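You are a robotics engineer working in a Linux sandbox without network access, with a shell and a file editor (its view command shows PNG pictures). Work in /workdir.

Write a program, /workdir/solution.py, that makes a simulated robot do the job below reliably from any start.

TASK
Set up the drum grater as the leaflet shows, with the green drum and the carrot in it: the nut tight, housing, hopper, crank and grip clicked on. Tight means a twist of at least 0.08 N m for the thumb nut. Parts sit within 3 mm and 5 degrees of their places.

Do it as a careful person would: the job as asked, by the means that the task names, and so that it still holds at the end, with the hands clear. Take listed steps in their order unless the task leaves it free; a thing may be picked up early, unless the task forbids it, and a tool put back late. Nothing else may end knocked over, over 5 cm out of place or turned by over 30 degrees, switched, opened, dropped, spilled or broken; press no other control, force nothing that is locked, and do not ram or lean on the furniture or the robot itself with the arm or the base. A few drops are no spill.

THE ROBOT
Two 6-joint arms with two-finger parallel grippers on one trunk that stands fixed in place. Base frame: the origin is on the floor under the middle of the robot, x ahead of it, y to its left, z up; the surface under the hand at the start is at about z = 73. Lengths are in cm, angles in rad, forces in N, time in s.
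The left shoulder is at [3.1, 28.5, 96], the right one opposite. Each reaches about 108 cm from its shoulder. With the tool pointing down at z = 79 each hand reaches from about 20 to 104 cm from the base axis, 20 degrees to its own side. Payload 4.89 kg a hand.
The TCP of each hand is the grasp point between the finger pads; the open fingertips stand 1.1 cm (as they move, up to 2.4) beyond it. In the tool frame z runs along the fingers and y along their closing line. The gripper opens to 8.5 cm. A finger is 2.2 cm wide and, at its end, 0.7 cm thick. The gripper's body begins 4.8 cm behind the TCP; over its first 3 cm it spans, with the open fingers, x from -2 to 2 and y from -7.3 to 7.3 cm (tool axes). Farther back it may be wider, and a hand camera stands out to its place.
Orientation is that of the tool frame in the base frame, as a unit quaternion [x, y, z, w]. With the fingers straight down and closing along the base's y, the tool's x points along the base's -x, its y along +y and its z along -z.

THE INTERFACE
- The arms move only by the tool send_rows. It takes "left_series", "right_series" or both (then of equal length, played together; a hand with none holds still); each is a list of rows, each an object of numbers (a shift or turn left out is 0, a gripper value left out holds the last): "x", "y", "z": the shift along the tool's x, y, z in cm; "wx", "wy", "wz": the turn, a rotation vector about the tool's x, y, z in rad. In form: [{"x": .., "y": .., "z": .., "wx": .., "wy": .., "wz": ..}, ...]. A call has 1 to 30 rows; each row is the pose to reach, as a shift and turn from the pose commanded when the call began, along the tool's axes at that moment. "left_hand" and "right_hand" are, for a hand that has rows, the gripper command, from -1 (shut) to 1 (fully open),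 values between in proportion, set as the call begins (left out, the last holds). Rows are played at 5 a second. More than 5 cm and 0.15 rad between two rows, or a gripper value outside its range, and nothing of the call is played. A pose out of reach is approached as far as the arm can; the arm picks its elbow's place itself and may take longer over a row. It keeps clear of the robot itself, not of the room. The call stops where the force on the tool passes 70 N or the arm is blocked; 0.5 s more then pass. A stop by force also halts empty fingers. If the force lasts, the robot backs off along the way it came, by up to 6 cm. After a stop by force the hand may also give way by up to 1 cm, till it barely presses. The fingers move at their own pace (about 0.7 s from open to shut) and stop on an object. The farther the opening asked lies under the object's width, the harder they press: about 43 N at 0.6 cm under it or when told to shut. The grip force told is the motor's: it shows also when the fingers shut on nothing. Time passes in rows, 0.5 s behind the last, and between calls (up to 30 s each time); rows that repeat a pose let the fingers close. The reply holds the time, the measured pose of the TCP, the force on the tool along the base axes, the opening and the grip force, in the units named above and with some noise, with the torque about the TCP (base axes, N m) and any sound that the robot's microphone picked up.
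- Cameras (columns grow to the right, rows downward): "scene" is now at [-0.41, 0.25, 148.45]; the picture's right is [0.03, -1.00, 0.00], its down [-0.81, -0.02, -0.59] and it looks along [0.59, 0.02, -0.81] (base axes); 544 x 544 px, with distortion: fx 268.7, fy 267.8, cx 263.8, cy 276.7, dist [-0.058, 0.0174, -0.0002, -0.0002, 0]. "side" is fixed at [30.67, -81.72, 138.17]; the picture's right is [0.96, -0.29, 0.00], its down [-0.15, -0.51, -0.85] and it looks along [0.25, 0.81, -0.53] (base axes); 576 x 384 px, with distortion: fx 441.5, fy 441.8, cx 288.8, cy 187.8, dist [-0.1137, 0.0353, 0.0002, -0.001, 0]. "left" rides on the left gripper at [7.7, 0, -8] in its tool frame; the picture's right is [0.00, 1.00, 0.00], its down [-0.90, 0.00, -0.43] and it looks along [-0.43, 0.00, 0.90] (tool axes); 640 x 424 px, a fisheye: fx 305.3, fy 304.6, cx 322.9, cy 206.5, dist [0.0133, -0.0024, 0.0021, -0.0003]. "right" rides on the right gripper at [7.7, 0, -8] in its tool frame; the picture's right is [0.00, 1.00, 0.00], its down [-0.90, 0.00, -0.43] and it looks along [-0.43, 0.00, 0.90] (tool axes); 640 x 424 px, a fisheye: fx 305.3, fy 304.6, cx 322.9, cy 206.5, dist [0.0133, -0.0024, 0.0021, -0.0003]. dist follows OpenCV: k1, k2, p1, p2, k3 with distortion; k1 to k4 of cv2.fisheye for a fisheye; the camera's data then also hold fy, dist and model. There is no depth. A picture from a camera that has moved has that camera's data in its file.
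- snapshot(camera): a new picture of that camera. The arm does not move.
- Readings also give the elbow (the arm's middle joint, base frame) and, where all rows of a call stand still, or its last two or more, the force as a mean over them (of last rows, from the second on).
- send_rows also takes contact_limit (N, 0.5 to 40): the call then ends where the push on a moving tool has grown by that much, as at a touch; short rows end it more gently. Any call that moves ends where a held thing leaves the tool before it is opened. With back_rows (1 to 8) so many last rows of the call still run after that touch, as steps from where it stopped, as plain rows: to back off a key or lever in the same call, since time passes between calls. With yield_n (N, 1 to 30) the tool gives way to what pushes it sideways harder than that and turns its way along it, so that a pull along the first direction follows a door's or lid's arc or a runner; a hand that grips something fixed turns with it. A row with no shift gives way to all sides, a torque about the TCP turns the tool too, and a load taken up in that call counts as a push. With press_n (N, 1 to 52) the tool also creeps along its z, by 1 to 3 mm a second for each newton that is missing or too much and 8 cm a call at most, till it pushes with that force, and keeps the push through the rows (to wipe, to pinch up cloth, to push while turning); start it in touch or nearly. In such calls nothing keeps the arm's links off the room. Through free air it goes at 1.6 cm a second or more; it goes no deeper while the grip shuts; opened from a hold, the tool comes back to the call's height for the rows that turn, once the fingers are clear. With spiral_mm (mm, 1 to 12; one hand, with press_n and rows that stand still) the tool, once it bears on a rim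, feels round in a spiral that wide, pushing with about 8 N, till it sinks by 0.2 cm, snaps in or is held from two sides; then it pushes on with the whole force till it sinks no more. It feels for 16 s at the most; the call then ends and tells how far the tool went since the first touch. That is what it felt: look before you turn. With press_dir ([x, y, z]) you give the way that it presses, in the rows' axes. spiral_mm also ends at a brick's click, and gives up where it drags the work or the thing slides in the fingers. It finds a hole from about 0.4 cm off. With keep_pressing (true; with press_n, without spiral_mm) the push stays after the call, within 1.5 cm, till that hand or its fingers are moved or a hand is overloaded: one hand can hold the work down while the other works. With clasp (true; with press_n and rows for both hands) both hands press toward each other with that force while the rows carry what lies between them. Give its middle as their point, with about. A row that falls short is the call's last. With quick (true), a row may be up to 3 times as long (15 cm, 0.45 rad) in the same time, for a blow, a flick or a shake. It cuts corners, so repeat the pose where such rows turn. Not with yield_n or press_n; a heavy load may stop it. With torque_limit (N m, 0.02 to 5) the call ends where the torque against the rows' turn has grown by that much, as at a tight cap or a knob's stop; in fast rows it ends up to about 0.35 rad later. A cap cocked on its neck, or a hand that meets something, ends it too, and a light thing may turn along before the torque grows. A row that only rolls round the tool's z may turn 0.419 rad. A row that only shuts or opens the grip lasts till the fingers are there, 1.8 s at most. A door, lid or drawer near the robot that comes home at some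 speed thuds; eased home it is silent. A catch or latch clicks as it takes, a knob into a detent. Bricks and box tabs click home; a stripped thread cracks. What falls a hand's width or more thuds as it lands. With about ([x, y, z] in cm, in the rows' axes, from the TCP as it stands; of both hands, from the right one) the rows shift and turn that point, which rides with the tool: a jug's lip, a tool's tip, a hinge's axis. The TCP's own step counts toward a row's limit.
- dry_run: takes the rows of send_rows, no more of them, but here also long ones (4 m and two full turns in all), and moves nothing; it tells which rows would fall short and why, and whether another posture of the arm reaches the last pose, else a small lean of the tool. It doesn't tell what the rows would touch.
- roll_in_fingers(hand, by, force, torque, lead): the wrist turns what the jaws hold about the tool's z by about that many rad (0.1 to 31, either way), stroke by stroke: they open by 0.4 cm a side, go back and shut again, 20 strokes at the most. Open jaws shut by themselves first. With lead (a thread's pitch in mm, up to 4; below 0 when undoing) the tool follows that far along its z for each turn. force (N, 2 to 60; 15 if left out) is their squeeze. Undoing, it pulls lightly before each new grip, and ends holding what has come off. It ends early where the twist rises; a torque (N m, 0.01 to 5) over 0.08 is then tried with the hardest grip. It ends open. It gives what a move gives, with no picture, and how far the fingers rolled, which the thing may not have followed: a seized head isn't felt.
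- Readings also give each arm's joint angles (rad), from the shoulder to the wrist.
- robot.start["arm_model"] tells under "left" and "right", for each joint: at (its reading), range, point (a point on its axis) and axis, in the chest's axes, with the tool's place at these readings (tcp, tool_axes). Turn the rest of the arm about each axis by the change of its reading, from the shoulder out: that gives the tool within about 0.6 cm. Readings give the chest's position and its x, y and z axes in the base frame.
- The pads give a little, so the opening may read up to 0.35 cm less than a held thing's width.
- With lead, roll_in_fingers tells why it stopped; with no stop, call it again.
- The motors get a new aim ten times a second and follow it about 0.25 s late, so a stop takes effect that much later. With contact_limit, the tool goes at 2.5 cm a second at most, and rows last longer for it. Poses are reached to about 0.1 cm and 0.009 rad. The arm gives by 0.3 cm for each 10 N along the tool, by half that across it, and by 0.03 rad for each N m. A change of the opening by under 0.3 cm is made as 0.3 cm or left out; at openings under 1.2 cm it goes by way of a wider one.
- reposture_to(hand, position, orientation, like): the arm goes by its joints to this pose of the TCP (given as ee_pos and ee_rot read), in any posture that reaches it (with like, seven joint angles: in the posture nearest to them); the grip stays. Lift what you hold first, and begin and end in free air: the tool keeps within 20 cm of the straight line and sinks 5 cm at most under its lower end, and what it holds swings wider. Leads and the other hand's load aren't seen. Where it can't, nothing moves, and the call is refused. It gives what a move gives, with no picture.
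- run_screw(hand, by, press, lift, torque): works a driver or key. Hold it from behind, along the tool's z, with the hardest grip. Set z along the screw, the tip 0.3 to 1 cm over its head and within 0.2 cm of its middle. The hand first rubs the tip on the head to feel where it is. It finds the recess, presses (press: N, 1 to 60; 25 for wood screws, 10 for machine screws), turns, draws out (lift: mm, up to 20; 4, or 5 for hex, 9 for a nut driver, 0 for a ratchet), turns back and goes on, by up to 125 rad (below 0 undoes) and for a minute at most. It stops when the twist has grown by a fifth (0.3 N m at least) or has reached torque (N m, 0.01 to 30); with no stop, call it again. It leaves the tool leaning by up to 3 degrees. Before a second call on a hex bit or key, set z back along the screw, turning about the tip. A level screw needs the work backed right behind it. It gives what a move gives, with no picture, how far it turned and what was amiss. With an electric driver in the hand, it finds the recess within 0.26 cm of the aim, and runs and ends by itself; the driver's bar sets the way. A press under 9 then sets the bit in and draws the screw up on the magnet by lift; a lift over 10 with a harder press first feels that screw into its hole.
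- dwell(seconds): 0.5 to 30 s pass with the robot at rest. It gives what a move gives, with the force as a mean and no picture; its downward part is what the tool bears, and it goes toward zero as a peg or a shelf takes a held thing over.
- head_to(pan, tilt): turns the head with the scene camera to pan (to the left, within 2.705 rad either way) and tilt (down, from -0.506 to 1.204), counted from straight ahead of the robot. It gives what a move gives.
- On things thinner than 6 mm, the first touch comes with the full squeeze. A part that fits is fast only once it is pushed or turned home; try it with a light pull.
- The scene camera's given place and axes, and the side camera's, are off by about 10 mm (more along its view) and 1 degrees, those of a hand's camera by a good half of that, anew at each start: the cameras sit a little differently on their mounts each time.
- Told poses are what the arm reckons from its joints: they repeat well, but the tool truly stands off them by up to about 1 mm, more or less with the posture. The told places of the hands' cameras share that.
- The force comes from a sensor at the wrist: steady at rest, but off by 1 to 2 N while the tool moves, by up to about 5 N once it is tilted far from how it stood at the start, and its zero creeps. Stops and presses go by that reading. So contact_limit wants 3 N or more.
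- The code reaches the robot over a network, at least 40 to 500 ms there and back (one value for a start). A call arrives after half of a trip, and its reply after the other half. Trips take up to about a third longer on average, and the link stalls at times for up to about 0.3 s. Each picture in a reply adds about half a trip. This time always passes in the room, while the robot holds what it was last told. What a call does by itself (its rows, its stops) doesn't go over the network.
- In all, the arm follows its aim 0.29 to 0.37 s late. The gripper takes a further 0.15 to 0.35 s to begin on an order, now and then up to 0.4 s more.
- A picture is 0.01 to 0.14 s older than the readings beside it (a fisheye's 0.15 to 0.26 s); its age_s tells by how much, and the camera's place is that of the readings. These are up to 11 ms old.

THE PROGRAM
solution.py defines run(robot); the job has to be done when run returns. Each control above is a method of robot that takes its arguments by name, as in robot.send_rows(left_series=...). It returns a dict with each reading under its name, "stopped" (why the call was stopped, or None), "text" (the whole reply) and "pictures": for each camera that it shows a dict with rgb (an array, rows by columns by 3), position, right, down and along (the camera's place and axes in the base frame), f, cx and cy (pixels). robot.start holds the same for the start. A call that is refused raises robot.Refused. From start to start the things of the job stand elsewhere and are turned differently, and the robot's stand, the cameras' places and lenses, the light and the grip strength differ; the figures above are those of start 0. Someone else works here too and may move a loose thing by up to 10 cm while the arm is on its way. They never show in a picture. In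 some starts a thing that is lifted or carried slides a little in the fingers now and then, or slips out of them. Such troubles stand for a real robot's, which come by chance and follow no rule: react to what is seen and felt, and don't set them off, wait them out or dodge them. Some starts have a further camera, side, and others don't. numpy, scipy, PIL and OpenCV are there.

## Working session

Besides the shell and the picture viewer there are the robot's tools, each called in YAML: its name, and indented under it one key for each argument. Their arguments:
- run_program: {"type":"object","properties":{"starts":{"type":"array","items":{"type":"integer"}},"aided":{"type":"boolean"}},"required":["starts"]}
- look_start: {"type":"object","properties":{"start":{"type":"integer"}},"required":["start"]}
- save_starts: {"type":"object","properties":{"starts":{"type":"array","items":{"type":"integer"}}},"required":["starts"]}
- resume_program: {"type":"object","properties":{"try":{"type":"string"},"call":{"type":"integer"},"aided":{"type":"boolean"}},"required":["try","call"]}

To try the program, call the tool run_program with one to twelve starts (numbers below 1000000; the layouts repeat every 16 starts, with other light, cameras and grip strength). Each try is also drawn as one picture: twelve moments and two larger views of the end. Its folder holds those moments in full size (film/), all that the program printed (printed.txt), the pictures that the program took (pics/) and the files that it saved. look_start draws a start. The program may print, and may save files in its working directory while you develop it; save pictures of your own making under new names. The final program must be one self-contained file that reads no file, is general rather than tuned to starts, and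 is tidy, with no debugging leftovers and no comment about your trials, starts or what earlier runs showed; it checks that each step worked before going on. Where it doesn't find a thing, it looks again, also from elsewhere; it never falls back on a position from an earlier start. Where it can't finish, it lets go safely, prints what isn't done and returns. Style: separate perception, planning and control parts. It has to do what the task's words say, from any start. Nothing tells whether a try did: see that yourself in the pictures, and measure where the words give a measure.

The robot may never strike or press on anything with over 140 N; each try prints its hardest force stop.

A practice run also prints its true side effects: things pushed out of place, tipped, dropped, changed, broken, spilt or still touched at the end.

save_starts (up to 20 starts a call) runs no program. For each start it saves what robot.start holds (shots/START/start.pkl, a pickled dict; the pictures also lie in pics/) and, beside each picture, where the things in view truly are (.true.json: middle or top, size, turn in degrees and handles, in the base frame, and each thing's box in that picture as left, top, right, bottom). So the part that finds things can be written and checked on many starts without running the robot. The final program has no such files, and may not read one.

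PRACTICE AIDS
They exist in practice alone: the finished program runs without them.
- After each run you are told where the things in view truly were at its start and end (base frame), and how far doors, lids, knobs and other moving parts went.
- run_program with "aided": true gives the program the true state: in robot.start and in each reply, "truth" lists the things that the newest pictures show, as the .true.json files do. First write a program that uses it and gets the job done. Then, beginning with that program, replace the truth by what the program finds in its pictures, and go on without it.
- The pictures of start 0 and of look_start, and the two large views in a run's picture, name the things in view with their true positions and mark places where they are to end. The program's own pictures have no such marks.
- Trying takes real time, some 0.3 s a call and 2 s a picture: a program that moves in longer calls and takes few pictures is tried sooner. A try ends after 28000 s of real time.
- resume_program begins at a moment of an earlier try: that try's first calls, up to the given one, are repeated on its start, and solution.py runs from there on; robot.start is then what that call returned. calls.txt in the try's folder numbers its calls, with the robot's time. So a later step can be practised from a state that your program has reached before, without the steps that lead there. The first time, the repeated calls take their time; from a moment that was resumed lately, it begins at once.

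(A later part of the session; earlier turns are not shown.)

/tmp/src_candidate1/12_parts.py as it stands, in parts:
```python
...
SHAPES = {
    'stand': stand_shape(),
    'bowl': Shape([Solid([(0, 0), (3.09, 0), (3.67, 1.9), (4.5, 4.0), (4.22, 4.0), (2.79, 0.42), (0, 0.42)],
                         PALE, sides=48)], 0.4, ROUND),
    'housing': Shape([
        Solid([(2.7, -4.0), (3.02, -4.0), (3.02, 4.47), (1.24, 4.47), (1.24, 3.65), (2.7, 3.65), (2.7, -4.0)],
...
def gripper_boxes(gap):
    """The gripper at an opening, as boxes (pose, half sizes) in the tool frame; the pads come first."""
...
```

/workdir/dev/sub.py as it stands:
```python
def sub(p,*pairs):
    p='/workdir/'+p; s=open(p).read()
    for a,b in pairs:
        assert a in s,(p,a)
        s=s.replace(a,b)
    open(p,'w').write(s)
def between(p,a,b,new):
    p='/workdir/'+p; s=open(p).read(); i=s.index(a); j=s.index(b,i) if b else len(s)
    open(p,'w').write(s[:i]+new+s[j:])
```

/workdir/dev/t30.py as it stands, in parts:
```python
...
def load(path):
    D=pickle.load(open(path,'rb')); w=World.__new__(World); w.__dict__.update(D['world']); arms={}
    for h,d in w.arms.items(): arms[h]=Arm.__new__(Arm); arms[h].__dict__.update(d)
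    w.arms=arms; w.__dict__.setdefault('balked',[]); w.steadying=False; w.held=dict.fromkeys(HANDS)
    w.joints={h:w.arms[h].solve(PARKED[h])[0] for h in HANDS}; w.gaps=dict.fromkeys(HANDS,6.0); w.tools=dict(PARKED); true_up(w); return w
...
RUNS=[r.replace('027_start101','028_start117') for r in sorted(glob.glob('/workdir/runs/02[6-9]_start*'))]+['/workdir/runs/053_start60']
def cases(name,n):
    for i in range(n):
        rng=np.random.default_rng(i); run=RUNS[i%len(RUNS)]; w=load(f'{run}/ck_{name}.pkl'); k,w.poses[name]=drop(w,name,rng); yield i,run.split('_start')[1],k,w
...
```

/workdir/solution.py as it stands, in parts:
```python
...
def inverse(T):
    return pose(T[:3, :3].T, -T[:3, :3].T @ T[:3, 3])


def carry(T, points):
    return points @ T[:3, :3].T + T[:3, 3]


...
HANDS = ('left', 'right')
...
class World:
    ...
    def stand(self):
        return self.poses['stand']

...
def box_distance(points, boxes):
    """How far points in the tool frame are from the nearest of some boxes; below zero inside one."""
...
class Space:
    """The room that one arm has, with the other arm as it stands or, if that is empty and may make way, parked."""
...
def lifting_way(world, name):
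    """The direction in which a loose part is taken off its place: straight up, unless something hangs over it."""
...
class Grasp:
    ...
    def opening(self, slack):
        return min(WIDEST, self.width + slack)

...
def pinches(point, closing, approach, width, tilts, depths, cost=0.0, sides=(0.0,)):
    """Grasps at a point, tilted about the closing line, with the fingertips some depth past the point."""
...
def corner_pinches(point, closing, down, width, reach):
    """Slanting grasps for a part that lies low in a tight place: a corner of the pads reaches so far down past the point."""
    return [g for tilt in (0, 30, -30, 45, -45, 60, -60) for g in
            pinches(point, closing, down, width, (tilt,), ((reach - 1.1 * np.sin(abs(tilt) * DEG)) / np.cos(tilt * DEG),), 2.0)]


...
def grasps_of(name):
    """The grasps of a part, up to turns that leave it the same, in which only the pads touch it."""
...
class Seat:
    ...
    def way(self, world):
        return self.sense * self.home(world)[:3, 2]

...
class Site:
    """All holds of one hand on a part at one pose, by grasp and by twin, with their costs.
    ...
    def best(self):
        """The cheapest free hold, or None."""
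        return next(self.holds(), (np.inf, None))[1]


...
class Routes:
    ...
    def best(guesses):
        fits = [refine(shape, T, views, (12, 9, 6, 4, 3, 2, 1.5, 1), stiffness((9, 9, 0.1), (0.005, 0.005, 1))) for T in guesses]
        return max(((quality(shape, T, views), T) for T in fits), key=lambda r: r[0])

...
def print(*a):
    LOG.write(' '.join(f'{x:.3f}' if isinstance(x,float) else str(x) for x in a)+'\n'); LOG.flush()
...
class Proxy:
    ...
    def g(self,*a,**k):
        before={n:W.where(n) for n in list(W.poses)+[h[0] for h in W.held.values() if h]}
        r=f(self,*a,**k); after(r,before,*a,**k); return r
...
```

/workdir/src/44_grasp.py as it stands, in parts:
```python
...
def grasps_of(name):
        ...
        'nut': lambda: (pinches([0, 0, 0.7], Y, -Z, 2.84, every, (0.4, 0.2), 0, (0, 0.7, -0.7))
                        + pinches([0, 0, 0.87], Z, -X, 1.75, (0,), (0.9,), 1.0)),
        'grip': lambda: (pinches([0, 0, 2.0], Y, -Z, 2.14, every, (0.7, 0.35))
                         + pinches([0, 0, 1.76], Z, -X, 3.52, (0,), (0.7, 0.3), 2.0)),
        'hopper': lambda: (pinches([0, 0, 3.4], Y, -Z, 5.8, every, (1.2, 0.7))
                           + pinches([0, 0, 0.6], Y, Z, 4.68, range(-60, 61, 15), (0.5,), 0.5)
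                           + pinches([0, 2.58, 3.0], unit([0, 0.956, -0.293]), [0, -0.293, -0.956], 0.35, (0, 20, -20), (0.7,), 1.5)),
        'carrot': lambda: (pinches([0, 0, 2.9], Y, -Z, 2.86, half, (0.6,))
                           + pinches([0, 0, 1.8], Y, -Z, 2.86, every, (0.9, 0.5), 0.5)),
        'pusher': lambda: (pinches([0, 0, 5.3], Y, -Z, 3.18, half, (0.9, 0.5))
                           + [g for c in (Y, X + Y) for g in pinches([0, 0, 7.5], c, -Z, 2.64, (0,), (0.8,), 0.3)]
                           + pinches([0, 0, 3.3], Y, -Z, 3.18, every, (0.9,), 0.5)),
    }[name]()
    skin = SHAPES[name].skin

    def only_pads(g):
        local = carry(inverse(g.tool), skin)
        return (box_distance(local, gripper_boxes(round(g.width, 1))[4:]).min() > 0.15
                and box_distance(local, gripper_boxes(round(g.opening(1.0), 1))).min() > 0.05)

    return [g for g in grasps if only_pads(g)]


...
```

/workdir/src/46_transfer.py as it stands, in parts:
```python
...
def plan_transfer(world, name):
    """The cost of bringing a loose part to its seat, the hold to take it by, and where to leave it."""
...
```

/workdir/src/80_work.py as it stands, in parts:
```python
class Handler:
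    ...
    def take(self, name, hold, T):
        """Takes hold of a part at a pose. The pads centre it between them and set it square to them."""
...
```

```bash
cd /workdir; dev/build.sh; cp solution.py dev/final_candidate_3.py; sed -n 56,100p src/12_parts.py; cat > dev/t33.py <<'EOF'
exec(open('/workdir/dev/t30.py').read().split("if __name__")[0])
name=sys.argv[1]
skin=SHAPES[name].skin
def only_pads(g):
    local = carry(inverse(g.tool), skin)
    return (box_distance(local, gripper_boxes(round(g.width, 1))[4:]).min() > 0.15 and box_distance(local, gripper_boxes(round(g.opening(1.0), 1))).min() > 0.05)
F={}
every=range(-165,181,15)
if name=='pusher':
    for z in (1.0,2.0,3.3,5.3):
        F[f'side{z}']=[g for s in (X,-X) for g in corner_pinches([0,0,z],Y,s,3.18,0.5)]
    F['foot']=pinches([0,0,1.0],Y,Z,3.18,range(-90,91,15),(0.9,0.4))
    F['knob']=[g for c in (Y,X+Y) for g in pinches([0,0,7.5],c,-Z,2.64,range(-90,91,15),(0.8,0.3))]
    F['ends']=pinches([0,0,4.1],Z,-X,8.2,(0,30,-30),(0.9,0.4))
if name=='carrot':
    F['ends']=pinches([0,0,1.8],Z,-X,3.6,(0,),(0.9,0.4))
    F['shallow']=pinches([0,0,1.8],Y,-Z,2.86,every,(0.25,))
    F['off']=[g for z in (0.7,2.9) for g in pinches([0,0,z],Y,-Z,2.86,every,(0.5,0.25))]
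F={k:[g for g in v if only_pads(g)] for k,v in F.items()}; print({k:len(v) for k,v in F.items()},len(grasps_of(name)))
for i,run,k,w in cases(name,int(sys.argv[2])):
    S={h:Space(w,h,[name],making_way=True) for h in HANDS}; way=-lifting_way(w,name)
    if any(Site(S[h],name,w.poses[name],way).best() for h in HANDS): continue
    ok=[n for n,G in F.items() if G and any(Site(S[h],name,w.poses[name],way,grasps=G).best() for h in HANDS)]
    T=inverse(w.stand)@w.poses[name]
    print(i,run,'rest',k,carry(T,SHAPES[name].centre).round(1),'axis',T[:3,2].round(1),'way',(-way@w.stand[:3,:3]).round(1),ok,flush=True)
EOF
export OPENBLAS_NUM_THREADS=1; (timeout 200 python3 dev/t33.py pusher 80 > /tmp/p.txt 2>&1 &  timeout 200 python3 dev/t33.py carrot 80 > /tmp/c.txt 2>&1; wait); cat /tmp/p.txt /tmp/c.txt
```

```text
    'hopper': Shape([Solid([(2.14, 2.14, 0), (2.34, 2.34, 0), (2.34, 2.34, 1.3), (2.9, 2.9, 3.57), (2.64, 2.64, 3.57),
                            (1.74, 1.74, 1.2), (2.14, 2.14, 1.2), (2.14, 2.14, 0)], PALE)], 0.3, 4),
    'carrot': Shape([Solid([(0, 0), (1.37, 0), (1.42, 0.28), (1.42, 3.3), (1.37, 3.58), (0, 3.58)],
                           [CUT, ORANGE, ORANGE, ORANGE, CUT])], 0.25, ROUND),
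    'pusher': Shape([
        block(1.59, 1.59, 0, 6.1, WOOD),
        Solid([(0, 6.1), (0.8, 6.1), (0.8, 6.4), (1.25, 6.8), (1.31, 7.2), (1.32, 7.7), (1.18, 8.1), (0.76, 8.36),
               (0, 8.43)], WOOD, sides=24)], 0.3, 4),
    'drum rack': Shape([block(3.0, 0.45, 0, 2.5, WOOD, shift(0, y, 0)) for y in (2.7, 6.8)]),
    'crank rack': Shape([block(4.2, 0.4, 0, 0.8, WOOD, shift(3.1, 0, 0))]),
    'pot': Shape([Solid([(0, 0), (13, 0), (13, 14), (16.3, 14), (16.3, 18), (13, 20), (3.7, 24.5), (0, 24.5)], ANY)], 1.5),
    'leaflet': Shape([block(21, 14.85, -0.1, 0.1, ANY, shift(0, 0, 0.6) @ turn(X * 60 * DEG) @ shift(0, 14.85, 0))], 1.0),
    'unexplored': Shape([block(25, 16, 0, 25, ANY)], 1.5),
}

# The things behind the board: the outline that each is known by, and how far along the board its side of the table is.
BYSTANDERS = {'leaflet': (SHAPES['leaflet'], -24),
              'pot': (Shape([Solid([(0, 0), (11.7, 0), (12.15, 0.6), (12.15, 18.6), (0, 18.6)], ANY, sides=64)], 0.8, ROUND), 48)}

HOUSING_ON_STAND = shift(-0.48, 0, 12.2)
SHAPES['stand with housing'] = Shape(SHAPES['stand'].solids + [s.moved(HOUSING_ON_STAND) for s in SHAPES['housing'].solids], 0.35)

# The directions in a part that can point upward while it lies at rest, the usual ones first.
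RESTS = {
    'stand': [Z],
    'bowl': [Z, -Z],
    'housing': [unit([0, 1, -0.123]), unit([0, -1, -0.123]), X, -X, Z, -Z],
    'drum': [X, unit([1, 1, 0]), Z], 'spare drum': [X, Z],
    'bush': [Z, -Z, X],
    'crank': [Z, unit([-0.08, 1, 0]), unit([-0.08, -1, 0]), unit([0.27, 0, -1])],
    'nut': [Z, -Z, X],
    'grip': [unit([1, 0, 0.03]), Z, -Z],
    'hopper': [Z, -Z, unit([1, 0, 0.155])],
    'carrot': [Z, X, -Z],
    'pusher': [Z, X],
}
RESTING_ON = {'drum': 1.1, 'spare drum': 1.1, 'crank': 0.8}   # how far their racks hold them off the board

BOARD_MIDDLE, BOARD_HALF, BOARD_THICK = np.array([-5.0, -4.5]), np.array([43.0, 18.0]), 1.2   # in the stand's frame
PLATE_MIDDLE, PLATE_HALF, PLATE_TOP = np.array([-4.48, 0]), np.array([8.95, 5.46]), 1.62
WIDEST = 8.5


def fingertip(gap):
    """How far the fingertips stand beyond the TCP at this opening."""
{'side1.0': 24, 'side2.0': 28, 'side3.3': 28, 'side5.3': 24, 'foot': 52, 'knob': 104, 'ends': 0} 92
8 117 rest 1 [-0.4 -9.5  1.5] axis [-1. -0.  0.] way [ 0. -0.  1.] ['side1.0', 'side2.0', 'side3.3', 'foot']
24 36 rest 1 [3.  8.3 1.5] axis [-1.  -0.1  0. ] way [0. 0. 1.] ['side1.0', 'side2.0', 'side3.3', 'foot']
34 47 rest 1 [3.9 4.4 3.1] axis [-1.  0. -0.] way [-0. -0.  1.] ['side1.0', 'foot']
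35 48 rest 1 [ 9.8 -3.   1.4] axis [0.6 0.8 0. ] way [ 0.  -0.5  0.9] ['side1.0', 'side2.0', 'side3.3', 'side5.3', 'foot', 'knob']
37 60 rest 1 [ 6.9 -0.3  1.4] axis [ 0.1 -1.  -0. ] way [ 0.7 -0.7  0.3] ['knob']
39 25 rest 1 [8.4 6.  1.4] axis [ 0.2 -1.   0. ] way [0. 0. 1.] ['side5.3', 'foot']
44 39 rest 1 [3.4 0.9 3.2] axis [ 0. -1. -0.] way [-0.   1.   0.3] ['side1.0', 'side2.0', 'side3.3', 'foot']
47 41 rest 1 [7.1 3.7 1.5] axis [ 0.3 -1.  -0. ] way [0.8 0.  0.6] []
52 46 rest 1 [ 0.6 -8.6  1.5] axis [ 1.   0.2 -0. ] way [ 0. -0.  1.] []
65 117 rest 0 [9.7 6.7 4.1] axis [ 0. -0.  1.] way [ 0. -0.  1.] ['knob']
{'ends': 4, 'shallow': 48, 'off': 192} 122
1 25 rest 1 [-2.1  4.1  3. ] axis [ 0.3 -0.9  0. ] way [0.4 0.4 0.9] ['off']
27 117 rest 2 [3.2 2.5 3.4] axis [-0.  0. -1.] way [0.4 0.4 0.9] ['shallow', 'off']
32 45 rest 2 [-0.4  3.7  3.3] axis [-0. -0. -1.] way [0. 0. 1.] []
36 49 rest 1 [-1.4 -4.5  3. ] axis [ 0.7  0.7 -0. ] way [ 0. -0.  1.] ['ends', 'off']
44 39 rest 1 [3.2 1.1 3. ] axis [ 0.2 -1.  -0. ] way [-0.   0.8  0.6] []
51 45 rest 1 [-0.9 -3.1  3. ] axis [ 1. -0. -0.] way [ 0.  -0.5  0.9] ['ends']
60 34 rest 1 [1.9 3.5 3. ] axis [ 1.  -0.1 -0. ] way [0. 0. 1.] ['ends']
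61 117 rest 1 [ 7.3 -0.2  1.4] axis [-0.1 -1.  -0. ] way [ 0.  -1.   0.3] ['off']
```

```bash
cd /workdir; export OPENBLAS_NUM_THREADS=1; cat > dev/t34.py <<'EOF'
# normal plans for all checkpoints
exec(open('/workdir/dev/t30.py').read().split("if __name__")[0])
for name in sys.argv[1:]:
  for run in RUNS:
    w=load(f'{run}/ck_{name}.pkl')
    if name not in w.poses: print(name,run,'missing'); continue
    t=time.time(); cost,take,leave=plan_transfer(w,name)
    print(name,run.split('_start')[1],round(cost,2),take and (take.hand,take.grasp.tilt,take.grasp.width,round(take.grasp.cost,2)),leave if isinstance(leave,str) else 'stop',flush=True)
EOF
python3 dev/t34.py carrot pusher > /tmp/before.txt 2>&1; cat > /tmp/e.py <<'EOF'
exec(open('/workdir/dev/sub.py').read())
sub('src/44_grasp.py',
('''                           + pinches([0, 0, 1.8], Y, -Z, 2.86, every, (0.9, 0.5), 0.5)),
''','''                           + pinches([0, 0, 1.8], Y, -Z, 2.86, every, (0.9, 0.5), 0.5)
                           + [g for z in (0.7, 2.9) for g in pinches([0, 0, z], Y, -Z, 2.86, every, (0.4,), 2.5)]
                           + pinches([0, 0, 1.79], Z, -X, 3.58, (0,), (0.9, 0.4), 2.5)),
'''),
('''                           + pinches([0, 0, 3.3], Y, -Z, 3.18, every, (0.9,), 0.5)),
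''','''                           + pinches([0, 0, 3.3], Y, -Z, 3.18, every, (0.9,), 0.5)
                           + pinches([0, 0, 1.0], Y, Z, 3.18, half, (0.9, 0.4), 2.5)
                           + [g for down in (X, -X) for z in (2.0, 5.3) for g in corner_pinches([0, 0, z], Y, down, 3.18, 0.5)]
                           + [g for c in (Y, X + Y) for g in pinches([0, 0, 7.5], c, -Z, 2.64, half, (0.5,), 2.5)]),
'''))
EOF
python3 /tmp/e.py; dev/build.sh; python3 dev/t34.py carrot pusher > /tmp/after.txt 2>&1; diff /tmp/before.txt /tmp/after.txt && echo same; cat /tmp/after.txt | head -40; (timeout 200 python3 dev/t30.py 40 pusher > /tmp/p.txt 2>&1 &  timeout 200 python3 dev/t30.py 40 carrot > /tmp/c.txt 2>&1; wait); cat /tmp/p.txt /tmp/c.txt
```

```text
27c27
< pusher 40 4.89 ('left', 90, 3.18, 0.0) other hand
---
> pusher 40 4.81 ('left', 90, 2.64, 2.5) seat
32c32
< pusher 44 4.9 ('left', 90, 3.18, 0.0) other hand
---
> pusher 44 3.42 ('left', 75, 2.64, 2.5) seat
36c36
< pusher 48 4.9 ('left', 90, 3.18, 0.0) other hand
---
> pusher 48 3.9 ('left', 90, 2.64, 2.5) seat
38c38
< pusher 60 5.16 ('left', 90, 3.18, 0.0) other hand
---
> pusher 60 3.96 ('left', 90, 2.64, 2.5) seat
carrot 20 1.72 ('left', 0, 2.86, 0.0) seat
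carrot 25 2.27 ('left', 15, 2.86, 0.0) seat
carrot 33 1.67 ('left', 0, 2.86, 0.0) seat
carrot 34 1.69 ('left', 0, 2.86, 0.0) seat
carrot 117 1.72 ('left', 0, 2.86, 0.0) seat
carrot 36 1.72 ('left', 0, 2.86, 0.0) seat
carrot 39 1.71 ('right', 0, 2.86, 0.0) seat
carrot 40 6.43 ('right', 90, 2.86, 0.0) other hand
carrot 117 1.72 ('left', 0, 2.86, 0.0) seat
carrot 41 2.27 ('left', 15, 2.86, 0.0) seat
carrot 42 1.69 ('left', 0, 2.86, 0.0) seat
carrot 43 8.82 ('right', 105, 2.86, 0.77) other hand
carrot 44 1.7 ('left', 0, 2.86, 0.0) seat
carrot 45 6.39 ('left', 90, 2.86, 0.0) other hand
carrot 46 2.28 ('left', 15, 2.86, 0.0) seat
carrot 47 1.7 ('left', 0, 2.86, 0.0) seat
carrot 48 1.72 ('left', 0, 2.86, 0.0) seat
carrot 49 1.67 ('left', 0, 2.86, 0.0) seat
carrot 60 1.7 ('left', 0, 2.86, 0.0) seat
pusher 20 0.52 ('left', 0, 2.64, 0.3) seat
pusher 25 0.84 ('right', 0, 3.18, 0.27) seat
pusher 33 0.51 ('left', 0, 2.64, 0.3) seat
pusher 34 0.53 ('left', 0, 3.18, 0.27) seat
pusher 117 0.64 ('left', 0, 3.18, 0.27) seat
pusher 36 0.52 ('left', 0, 2.64, 0.3) seat
pusher 39 0.51 ('left', 0, 3.18, 0.27) seat
pusher 40 4.81 ('left', 90, 2.64, 2.5) seat
pusher 117 0.64 ('left', 0, 3.18, 0.27) seat
pusher 41 0.83 ('right', 0, 3.18, 0.27) seat
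pusher 42 0.54 ('left', 0, 3.18, 0.27) seat
pusher 43 0.98 ('left', 15, 3.18, 0.27) seat
pusher 44 3.42 ('left', 75, 2.64, 2.5) seat
pusher 45 5.92 ('left', 90, 3.18, 0.27) other hand
pusher 46 0.56 ('right', 0, 2.64, 0.3) seat
pusher 47 0.51 ('left', 0, 2.64, 0.3) seat
pusher 48 3.9 ('left', 90, 2.64, 2.5) seat
pusher 49 0.51 ('left', 0, 2.64, 0.3) seat
pusher 60 3.96 ('left', 90, 2.64, 2.5) seat
  pusher 37 start 60 rest 1 none [ 6.9 -0.3  1.4] 3.4
pusher {'route': 39, 'none': 1}
```

```bash
cd /workdir; export OPENBLAS_NUM_THREADS=1; cat > /tmp/e.py <<'EOF'
exec(open('/workdir/dev/sub.py').read())
sub('src/44_grasp.py',('2.64, half, (0.5,), 2.5)]','2.64, half, (0.5,), 5.0)]'))
EOF
python3 /tmp/e.py; dev/build.sh; cat > /tmp/t.py <<'EOF'
exec(open('/workdir/dev/t30.py').read().split("if __name__")[0])
name=sys.argv[1]
for run in RUNS:
    if run.split('_start')[1] not in sys.argv[2:]: continue
    w=load(f'{run}/ck_{name}.pkl')
    t=time.time(); cost,take,leave=plan_transfer(w,name)
    print(name,run.split('_start')[1],round(cost,2),take and (take.hand,take.grasp.tilt,take.grasp.width,round(take.grasp.cost,2)),leave if isinstance(leave,str) else 'stop',round(time.time()-t,1),flush=True)
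EOF
(timeout 60 python3 /tmp/t.py pusher 40 44 48 60 45 & timeout 60 python3 /tmp/t.py carrot 20 40 43 45; wait); python3 -m pyflakes solution.py 2>&1 | head; wc -l solution.py; tail -5 solution.py
```

```text
pusher 40 4.89 ('left', 90, 3.18, 0.0) other hand 2.1
pusher 44 4.9 ('left', 90, 3.18, 0.0) other hand 1.5
pusher 45 5.92 ('left', 90, 3.18, 0.27) other hand 2.7
carrot 20 1.72 ('left', 0, 2.86, 0.0) seat 7.0
pusher 48 4.9 ('left', 90, 3.18, 0.0) other hand 1.5
pusher 60 5.16 ('left', 90, 3.18, 0.0) other hand 3.0
carrot 40 6.43 ('right', 90, 2.86, 0.0) other hand 10.4
carrot 43 8.82 ('right', 105, 2.86, 0.77) other hand 8.7
carrot 45 6.39 ('left', 90, 2.86, 0.0) other hand 9.1
python3.13: No module named pyflakes
2945 solution.py
    except Setback as setback:
        print(f'Stopped: {setback}.')
    job.finish()
    missing = [name for name in SEATS if name not in job.world.fitted]
    print('Not done: ' + ', '.join(missing) + '.' if missing else 'The grater is set up.')
```

```bash
cd /workdir; cp solution.py dev/final_candidate_3.py; grep -c harness solution.py
```

```text
0
```

run_program:
  starts: [64,65,66,67,68,75]

```text
start 64: the program ran to its end; ended at 1170 s after 574 calls; force stops 0; side effects: none; picture: runs/057_start64/film.png
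truly, at the start (base frame, cm): catch bowl middle [50.6, 2.4, 76.2], turned -76.0 degrees; green grating drum middle [59.9, 29.6, 78.2], turned 115.0 degrees; white bush middle [43.0, 13.4, 74.3], turned -90.0 degrees; carrot piece middle [78.4, 16.6, 76.0], turned 140.0 degrees; wooden pusher middle [85.4, 26.5, 74.6], turned -107.0 degrees; grater housing middle [74.1, -22.9, 77.0], turned 135.0 degrees; grater crank middle [61.9, -28.1, 76.4], turned -90.0 degrees; thumb nut middle [53.7, 16.4, 75.1], turned 59.0 degrees; black crank grip middle [75.2, -36.8, 75.3], turned 151.0 degrees; grater hopper middle [54.4, -32.5, 76.0], turned -125.0 degrees; yellow grating drum middle [50.4, 29.6, 78.2], turned 168.0 degrees; grater stand middle [66.4, 2.5, 78.6], turned -90.0 degrees; grey parts board middle [61.9, 3.0, 74.9], turned -90.0 degrees; stock pot lid middle [95.4, -50.0, 94.4], turned -78.0 degrees
truly, at the end (base frame, cm): catch bowl middle [66.4, 5.4, 77.8], turned -87.0 degrees; green grating drum middle [66.4, -2.7, 86.3], turned 15.0 degrees; white bush middle [66.4, -6.0, 86.3], turned 0.0 degrees; carrot piece middle [66.3, -1.4, 90.7], turned 103.0 degrees; wooden pusher middle [66.3, -1.6, 96.7], turned -180.0 degrees; grater housing middle [66.4, -1.8, 88.0], turned -90.0 degrees; grater crank middle [66.4, -8.3, 83.2], turned 3.0 degrees; thumb nut middle [66.4, -9.1, 86.3], turned 0.0 degrees; black crank grip middle [66.5, -9.5, 79.9], turned 180.0 degrees; grater hopper middle [66.4, -1.5, 95.3], turned -90.0 degrees; yellow grating drum middle [50.4, 29.6, 78.2], turned 172.0 degrees
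grip: stopped in row 10 (right hand): the held thing left the tool; the commanded pose is now the measured one
grip: the grip did not go into its seat
grip: stopped in row 6 (right hand): the held thing left the tool; the commanded pose is now the measured one
carrot: the carrot was moved
The grater is set up.

start 65: the program ran to its end; ended at 1012 s after 448 calls; force stops 0; side effects: none; picture: runs/057_start65/film.png
truly, at the start (base frame, cm): catch bowl middle [38.6, 14.6, 76.2], turned -55.0 degrees; green grating drum middle [49.9, 29.6, 78.2], turned 107.0 degrees; white bush middle [53.0, -35.8, 75.0], turned 154.0 degrees; carrot piece middle [65.2, 38.8, 76.0], turned 52.0 degrees; wooden pusher middle [40.4, 4.3, 78.4], turned 62.0 degrees; grater housing middle [67.5, -8.3, 77.0], turned -145.0 degrees; grater crank middle [51.9, -28.1, 76.4], turned -90.0 degrees; thumb nut middle [71.8, 1.3, 73.9], turned -11.0 degrees; black crank grip middle [35.4, -18.8, 75.3], turned 102.0 degrees; grater hopper middle [52.2, -19.5, 76.0], turned 93.0 degrees; grater stand middle [56.4, 2.5, 78.6], turned -90.0 degrees; grey parts board middle [51.9, 3.0, 74.9], turned -90.0 degrees; stock pot lid middle [85.4, -50.0, 94.4], turned -78.0 degrees; yellow grating drum middle [40.4, 29.6, 78.2], turned 169.0 degrees; stock pot middle [85.4, -50.0, 82.6], turned -78.0 degrees; grater leaflet middle [87.5, 24.6, 86.3], turned -92.0 degrees
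truly, at the end (base frame, cm): catch bowl middle [56.3, 5.5, 77.8], turned -65.0 degrees; green grating drum middle [56.4, -2.7, 86.3], turned -169.0 degrees; white bush middle [56.4, -6.1, 86.3], turned 0.0 degrees; carrot piece middle [56.5, -1.6, 90.7], turned 22.0 degrees; wooden pusher middle [56.5, -1.6, 96.7], turned 90.0 degrees; grater housing middle [56.4, -1.8, 88.0], turned -90.0 degrees; grater crank middle [56.6, -8.3, 83.2], turned 1.0 degrees; thumb nut middle [56.5, -9.1, 86.3], turned 0.0 degrees; black crank grip middle [56.8, -9.5, 79.9], turned -179.0 degrees; grater hopper middle [56.4, -1.5, 95.3], turned 90.0 degrees; yellow grating drum middle [40.4, 29.6, 78.2], turned 173.0 degrees
The grater is set up.

start 66: the program ran to its end; ended at 898 s after 420 calls; force stops 0; side effects: none; picture: runs/057_start66/film.png
truly, at the start (base frame, cm): catch bowl middle [77.8, 25.6, 76.2], turned 122.0 degrees; green grating drum middle [59.9, 29.6, 78.2], turned 104.0 degrees; white bush middle [48.0, 4.3, 75.0], turned -32.0 degrees; carrot piece middle [68.1, 36.9, 76.0], turned 63.0 degrees; wooden pusher middle [76.2, 38.2, 78.4], turned -36.0 degrees; grater housing middle [72.0, -21.2, 77.0], turned -107.0 degrees; grater crank middle [61.9, -28.1, 76.4], turned -90.0 degrees; thumb nut middle [81.6, -5.2, 73.9], turned -145.0 degrees; black crank grip middle [47.9, -10.4, 75.3], turned 170.0 degrees; grater hopper middle [54.3, -31.8, 76.0], turned 54.0 degrees; yellow grating drum middle [50.4, 29.6, 78.2], turned 167.0 degrees; stock pot lid middle [95.4, -50.0, 94.4], turned -78.0 degrees; grater leaflet middle [97.2, 24.0, 86.3], turned -94.0 degrees; stock pot middle [95.4, -50.0, 82.6], turned -78.0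 degrees; grater stand middle [66.4, 2.5, 78.6], turned -90.0 degrees; grey parts board middle [61.9, 3.0, 74.9], turned -90.0 degrees
truly, at the end (base frame, cm): catch bowl middle [66.3, 5.5, 77.8], turned 106.0 degrees; green grating drum middle [66.3, -2.7, 86.3], turned -130.0 degrees; white bush middle [66.2, -6.1, 86.3], turned 179.0 degrees; carrot piece middle [66.1, -1.6, 90.7], turned 40.0 degrees; wooden pusher middle [66.4, -1.5, 96.7], turned -90.0 degrees; grater housing middle [66.3, -1.8, 87.9], turned -90.0 degrees; grater crank middle [66.3, -8.4, 83.2], turned -2.0 degrees; thumb nut middle [66.2, -9.1, 86.3], turned 179.0 degrees; black crank grip middle [66.3, -9.5, 79.9], turned 179.0 degrees; grater hopper middle [66.3, -1.5, 95.3], turned 89.0 degrees; yellow grating drum middle [50.4, 29.6, 78.2], turned 171.0 degrees
The grater is set up.

start 67: the program ran to its end; ended at 860 s after 414 calls; force stops 0; side effects: none; picture: runs/057_start67/film.png
truly, at the start (base frame, cm): catch bowl middle [43.8, 6.9, 76.2], turned 33.0 degrees; green grating drum middle [54.9, 24.6, 78.2], turned 113.0 degrees; white bush middle [52.1, -27.2, 75.0], turned -88.0 degrees; carrot piece middle [61.4, 10.2, 76.0], turned -144.0 degrees; wooden pusher middle [70.8, -1.7, 78.4], turned 75.0 degrees; grater housing middle [47.1, -8.0, 77.0], turned 5.0 degrees; grater crank middle [56.9, -33.1, 76.4], turned -90.0 degrees; thumb nut middle [58.6, -18.1, 75.1], turned 31.0 degrees; black crank grip middle [43.1, -23.7, 75.3], turned -158.0 degrees; grater hopper middle [76.3, -20.0, 75.6], turned 82.0 degrees; stock pot lid middle [90.4, -55.0, 94.4], turned -78.0 degrees; grater stand middle [61.4, -2.5, 78.6], turned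 -90.0 degrees; grey parts board middle [56.9, -2.0, 74.9], turned -90.0 degrees; yellow grating drum middle [45.4, 24.6, 78.2], turned 167.0 degrees; stock pot middle [90.4, -55.0, 82.6], turned -78.0 degrees
truly, at the end (base frame, cm): catch bowl middle [61.4, 0.4, 77.8], turned 3.0 degrees; green grating drum middle [61.4, -7.7, 86.3], turned 174.0 degrees; white bush middle [61.4, -11.1, 86.3], turned 1.0 degrees; carrot piece middle [61.3, -6.5, 90.7], turned -141.0 degrees; wooden pusher middle [61.6, -6.5, 96.7], turned 90.0 degrees; grater housing middle [61.4, -6.8, 87.9], turned -90.0 degrees; grater crank middle [61.4, -13.3, 83.2], turned 81.0 degrees; thumb nut middle [61.4, -14.1, 86.3], turned 0.0 degrees; black crank grip middle [61.4, -14.5, 79.9], turned 0.0 degrees; grater hopper middle [61.4, -6.5, 95.3], turned 90.0 degrees; yellow grating drum middle [45.4, 24.6, 78.2], turned 171.0 degrees
The grater is set up.

start 68: the program ran to its end; ended at 1090 s after 497 calls; force stops 0; side effects: none; picture: runs/057_start68/film.png
truly, at the start (base frame, cm): catch bowl middle [44.3, 12.9, 76.2], turned 137.0 degrees; green grating drum middle [54.9, 29.6, 78.2], turned 104.0 degrees; white bush middle [64.0, 19.6, 75.0], turned -120.0 degrees; carrot piece middle [72.0, 4.1, 76.0], turned 32.0 degrees; wooden pusher middle [65.6, 25.3, 78.4], turned 126.0 degrees; grater housing middle [48.6, -2.3, 77.0], turned -118.0 degrees; grater crank middle [56.9, -28.1, 76.4], turned -90.0 degrees; thumb nut middle [49.3, -17.5, 75.1], turned 139.0 degrees; black crank grip middle [41.6, -4.2, 75.3], turned -85.0 degrees; grater hopper middle [62.1, -37.5, 76.0], turned -8.0 degrees; yellow grating drum middle [45.4, 29.6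, 78.2], turned 165.0 degrees; grater stand middle [61.4, 2.5, 78.6], turned -90.0 degrees; grey parts board middle [56.9, 3.0, 74.9], turned -90.0 degrees; grater leaflet middle [89.2, 18.5, 86.3], turned -83.0 degrees
truly, at the end (base frame, cm): catch bowl middle [61.5, 5.3, 77.8], turned 127.0 degrees; green grating drum middle [61.4, -2.7, 86.3], turned 3.0 degrees; white bush middle [61.4, -6.1, 86.3], turned 180.0 degrees; carrot piece middle [61.5, -1.6, 90.7], turned 13.0 degrees; wooden pusher middle [61.5, -1.6, 96.7], turned 90.0 degrees; grater housing middle [61.4, -1.8, 88.0], turned -90.0 degrees; grater crank middle [61.4, -8.4, 83.2], turned 1.0 degrees; thumb nut middle [61.4, -9.1, 86.3], turned 0.0 degrees; black crank grip middle [61.5, -9.5, 79.9], turned 0.0 degrees; grater hopper middle [61.4, -1.6, 95.3], turned 0.0 degrees; yellow grating drum middle [45.4, 29.6, 78.2], turned 172.0 degrees
housing: the housing has slid in the fingers
grip: stopped in row 21 (right hand): the held thing left the tool; the commanded pose is now the measured one
The grater is set up.

start 75: the program ran to its end; ended at 925 s after 457 calls; force stops 0; side effects: none; picture: runs/057_start75/film.png
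truly, at the start (base frame, cm): catch bowl middle [81.4, 32.6, 76.2], turned -134.0 degrees; green grating drum middle [69.9, 29.6, 78.2], turned 118.0 degrees; white bush middle [56.6, -7.6, 75.0], turned 94.0 degrees; carrot piece middle [95.0, -2.7, 74.4], turned 88.0 degrees; wooden pusher middle [72.1, 17.4, 78.4], turned -45.0 degrees; grater housing middle [90.8, -8.9, 76.8], turned 119.0 degrees; grater crank middle [71.9, -28.1, 76.4], turned -90.0 degrees; thumb nut middle [64.9, -33.1, 75.1], turned 143.0 degrees; black crank grip middle [64.8, -27.1, 75.3], turned 71.0 degrees; grater hopper middle [87.6, -27.8, 76.0], turned -174.0 degrees; yellow grating drum middle [60.4, 29.6, 78.2], turned 169.0 degrees; grater stand middle [76.4, 2.5, 78.6], turned -90.0 degrees; grey parts board middle [71.9, 3.0, 74.9], turned -90.0 degrees; grater leaflet middle [105.6, 26.7, 86.3], turned -93.0 degrees
truly, at the end (base frame, cm): catch bowl middle [76.4, 5.5, 77.8], turned -144.0 degrees; green grating drum middle [76.4, -2.7, 86.3], turned -164.0 degrees; white bush middle [76.4, -6.0, 86.3], turned 0.0 degrees; carrot piece middle [76.2, -1.6, 90.7], turned 118.0 degrees; wooden pusher middle [76.3, -1.5, 96.7], turned -90.0 degrees; grater housing middle [76.4, -1.8, 87.9], turned -90.0 degrees; grater crank middle [76.5, -8.3, 83.2], turned 0.0 degrees; thumb nut middle [76.4, -9.0, 86.3], turned 0.0 degrees; black crank grip middle [76.6, -9.5, 79.9], turned 0.0 degrees; grater hopper middle [76.4, -1.5, 95.3], turned 180.0 degrees; yellow grating drum middle [60.4, 29.6, 78.2], turned 171.0 degrees; dish brush middle [15.0, -64.8, 93.0], turned 180.0 degrees
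bush: the bush was moved
The grater is set up.
```

View /workdir/runs/057_start64/film.png

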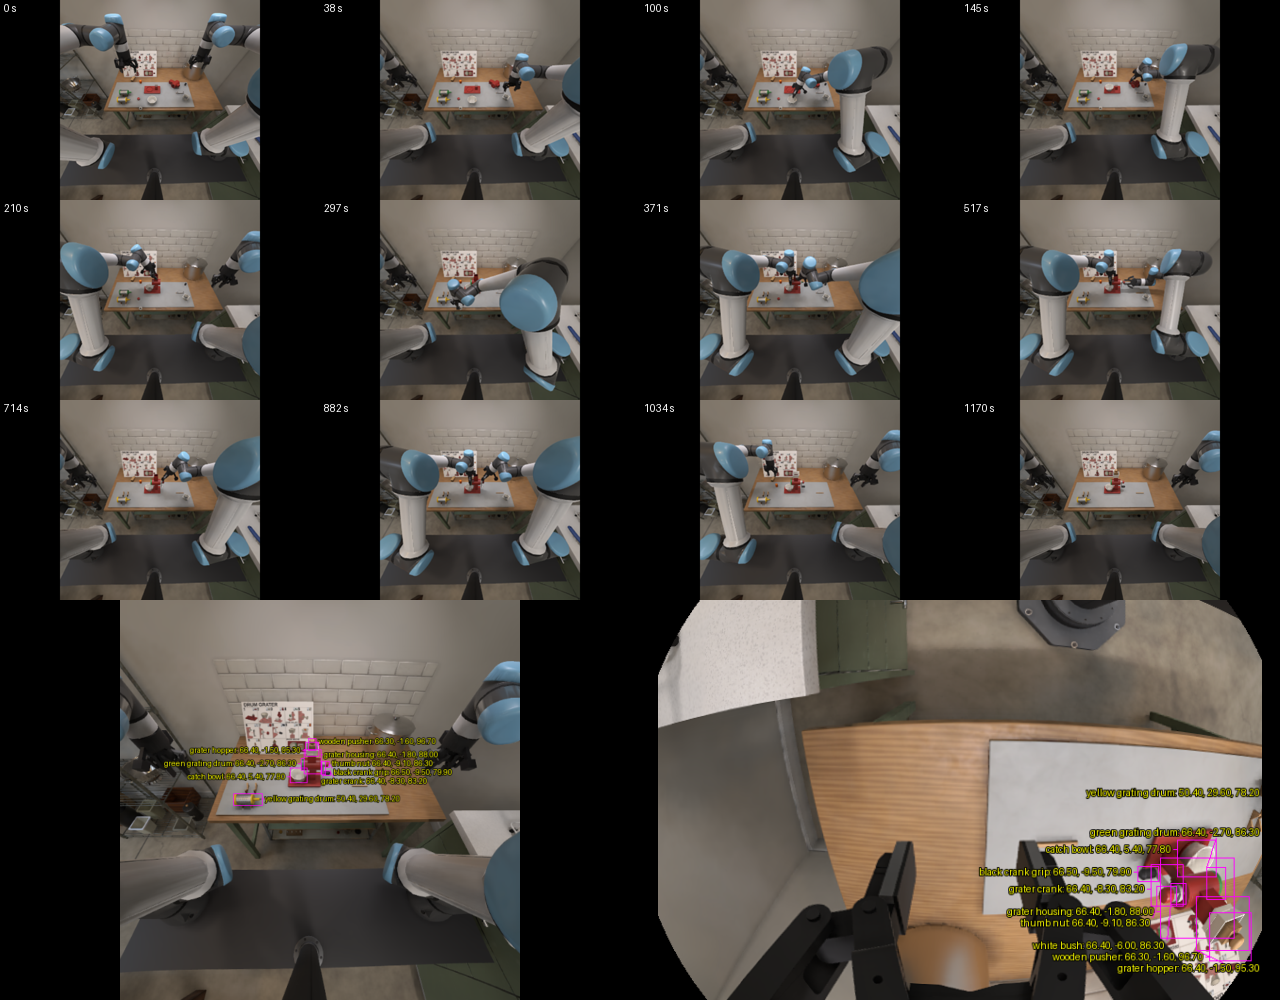

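```bash
cd /workdir; ls runs/057_start64 runs/057_start64/film; cat runs/057_start64/printed.txt
```

```text
runs/057_start64:
calls.txt
film
film.png
pics
printed.txt
solution.py

runs/057_start64/film:
00_0s.png
01_38s.png
02_100s.png
03_145s.png
04_210s.png
05_297s.png
06_371s.png
07_517s.png
08_714s.png
09_882s.png
10_1034s.png
11_1170s.png
grip: stopped in row 10 (right hand): the held thing left the tool; the commanded pose is now the measured one
grip: the grip did not go into its seat
grip: stopped in row 6 (right hand): the held thing left the tool; the commanded pose is now the measured one
carrot: the carrot was moved
The grater is set up.
```

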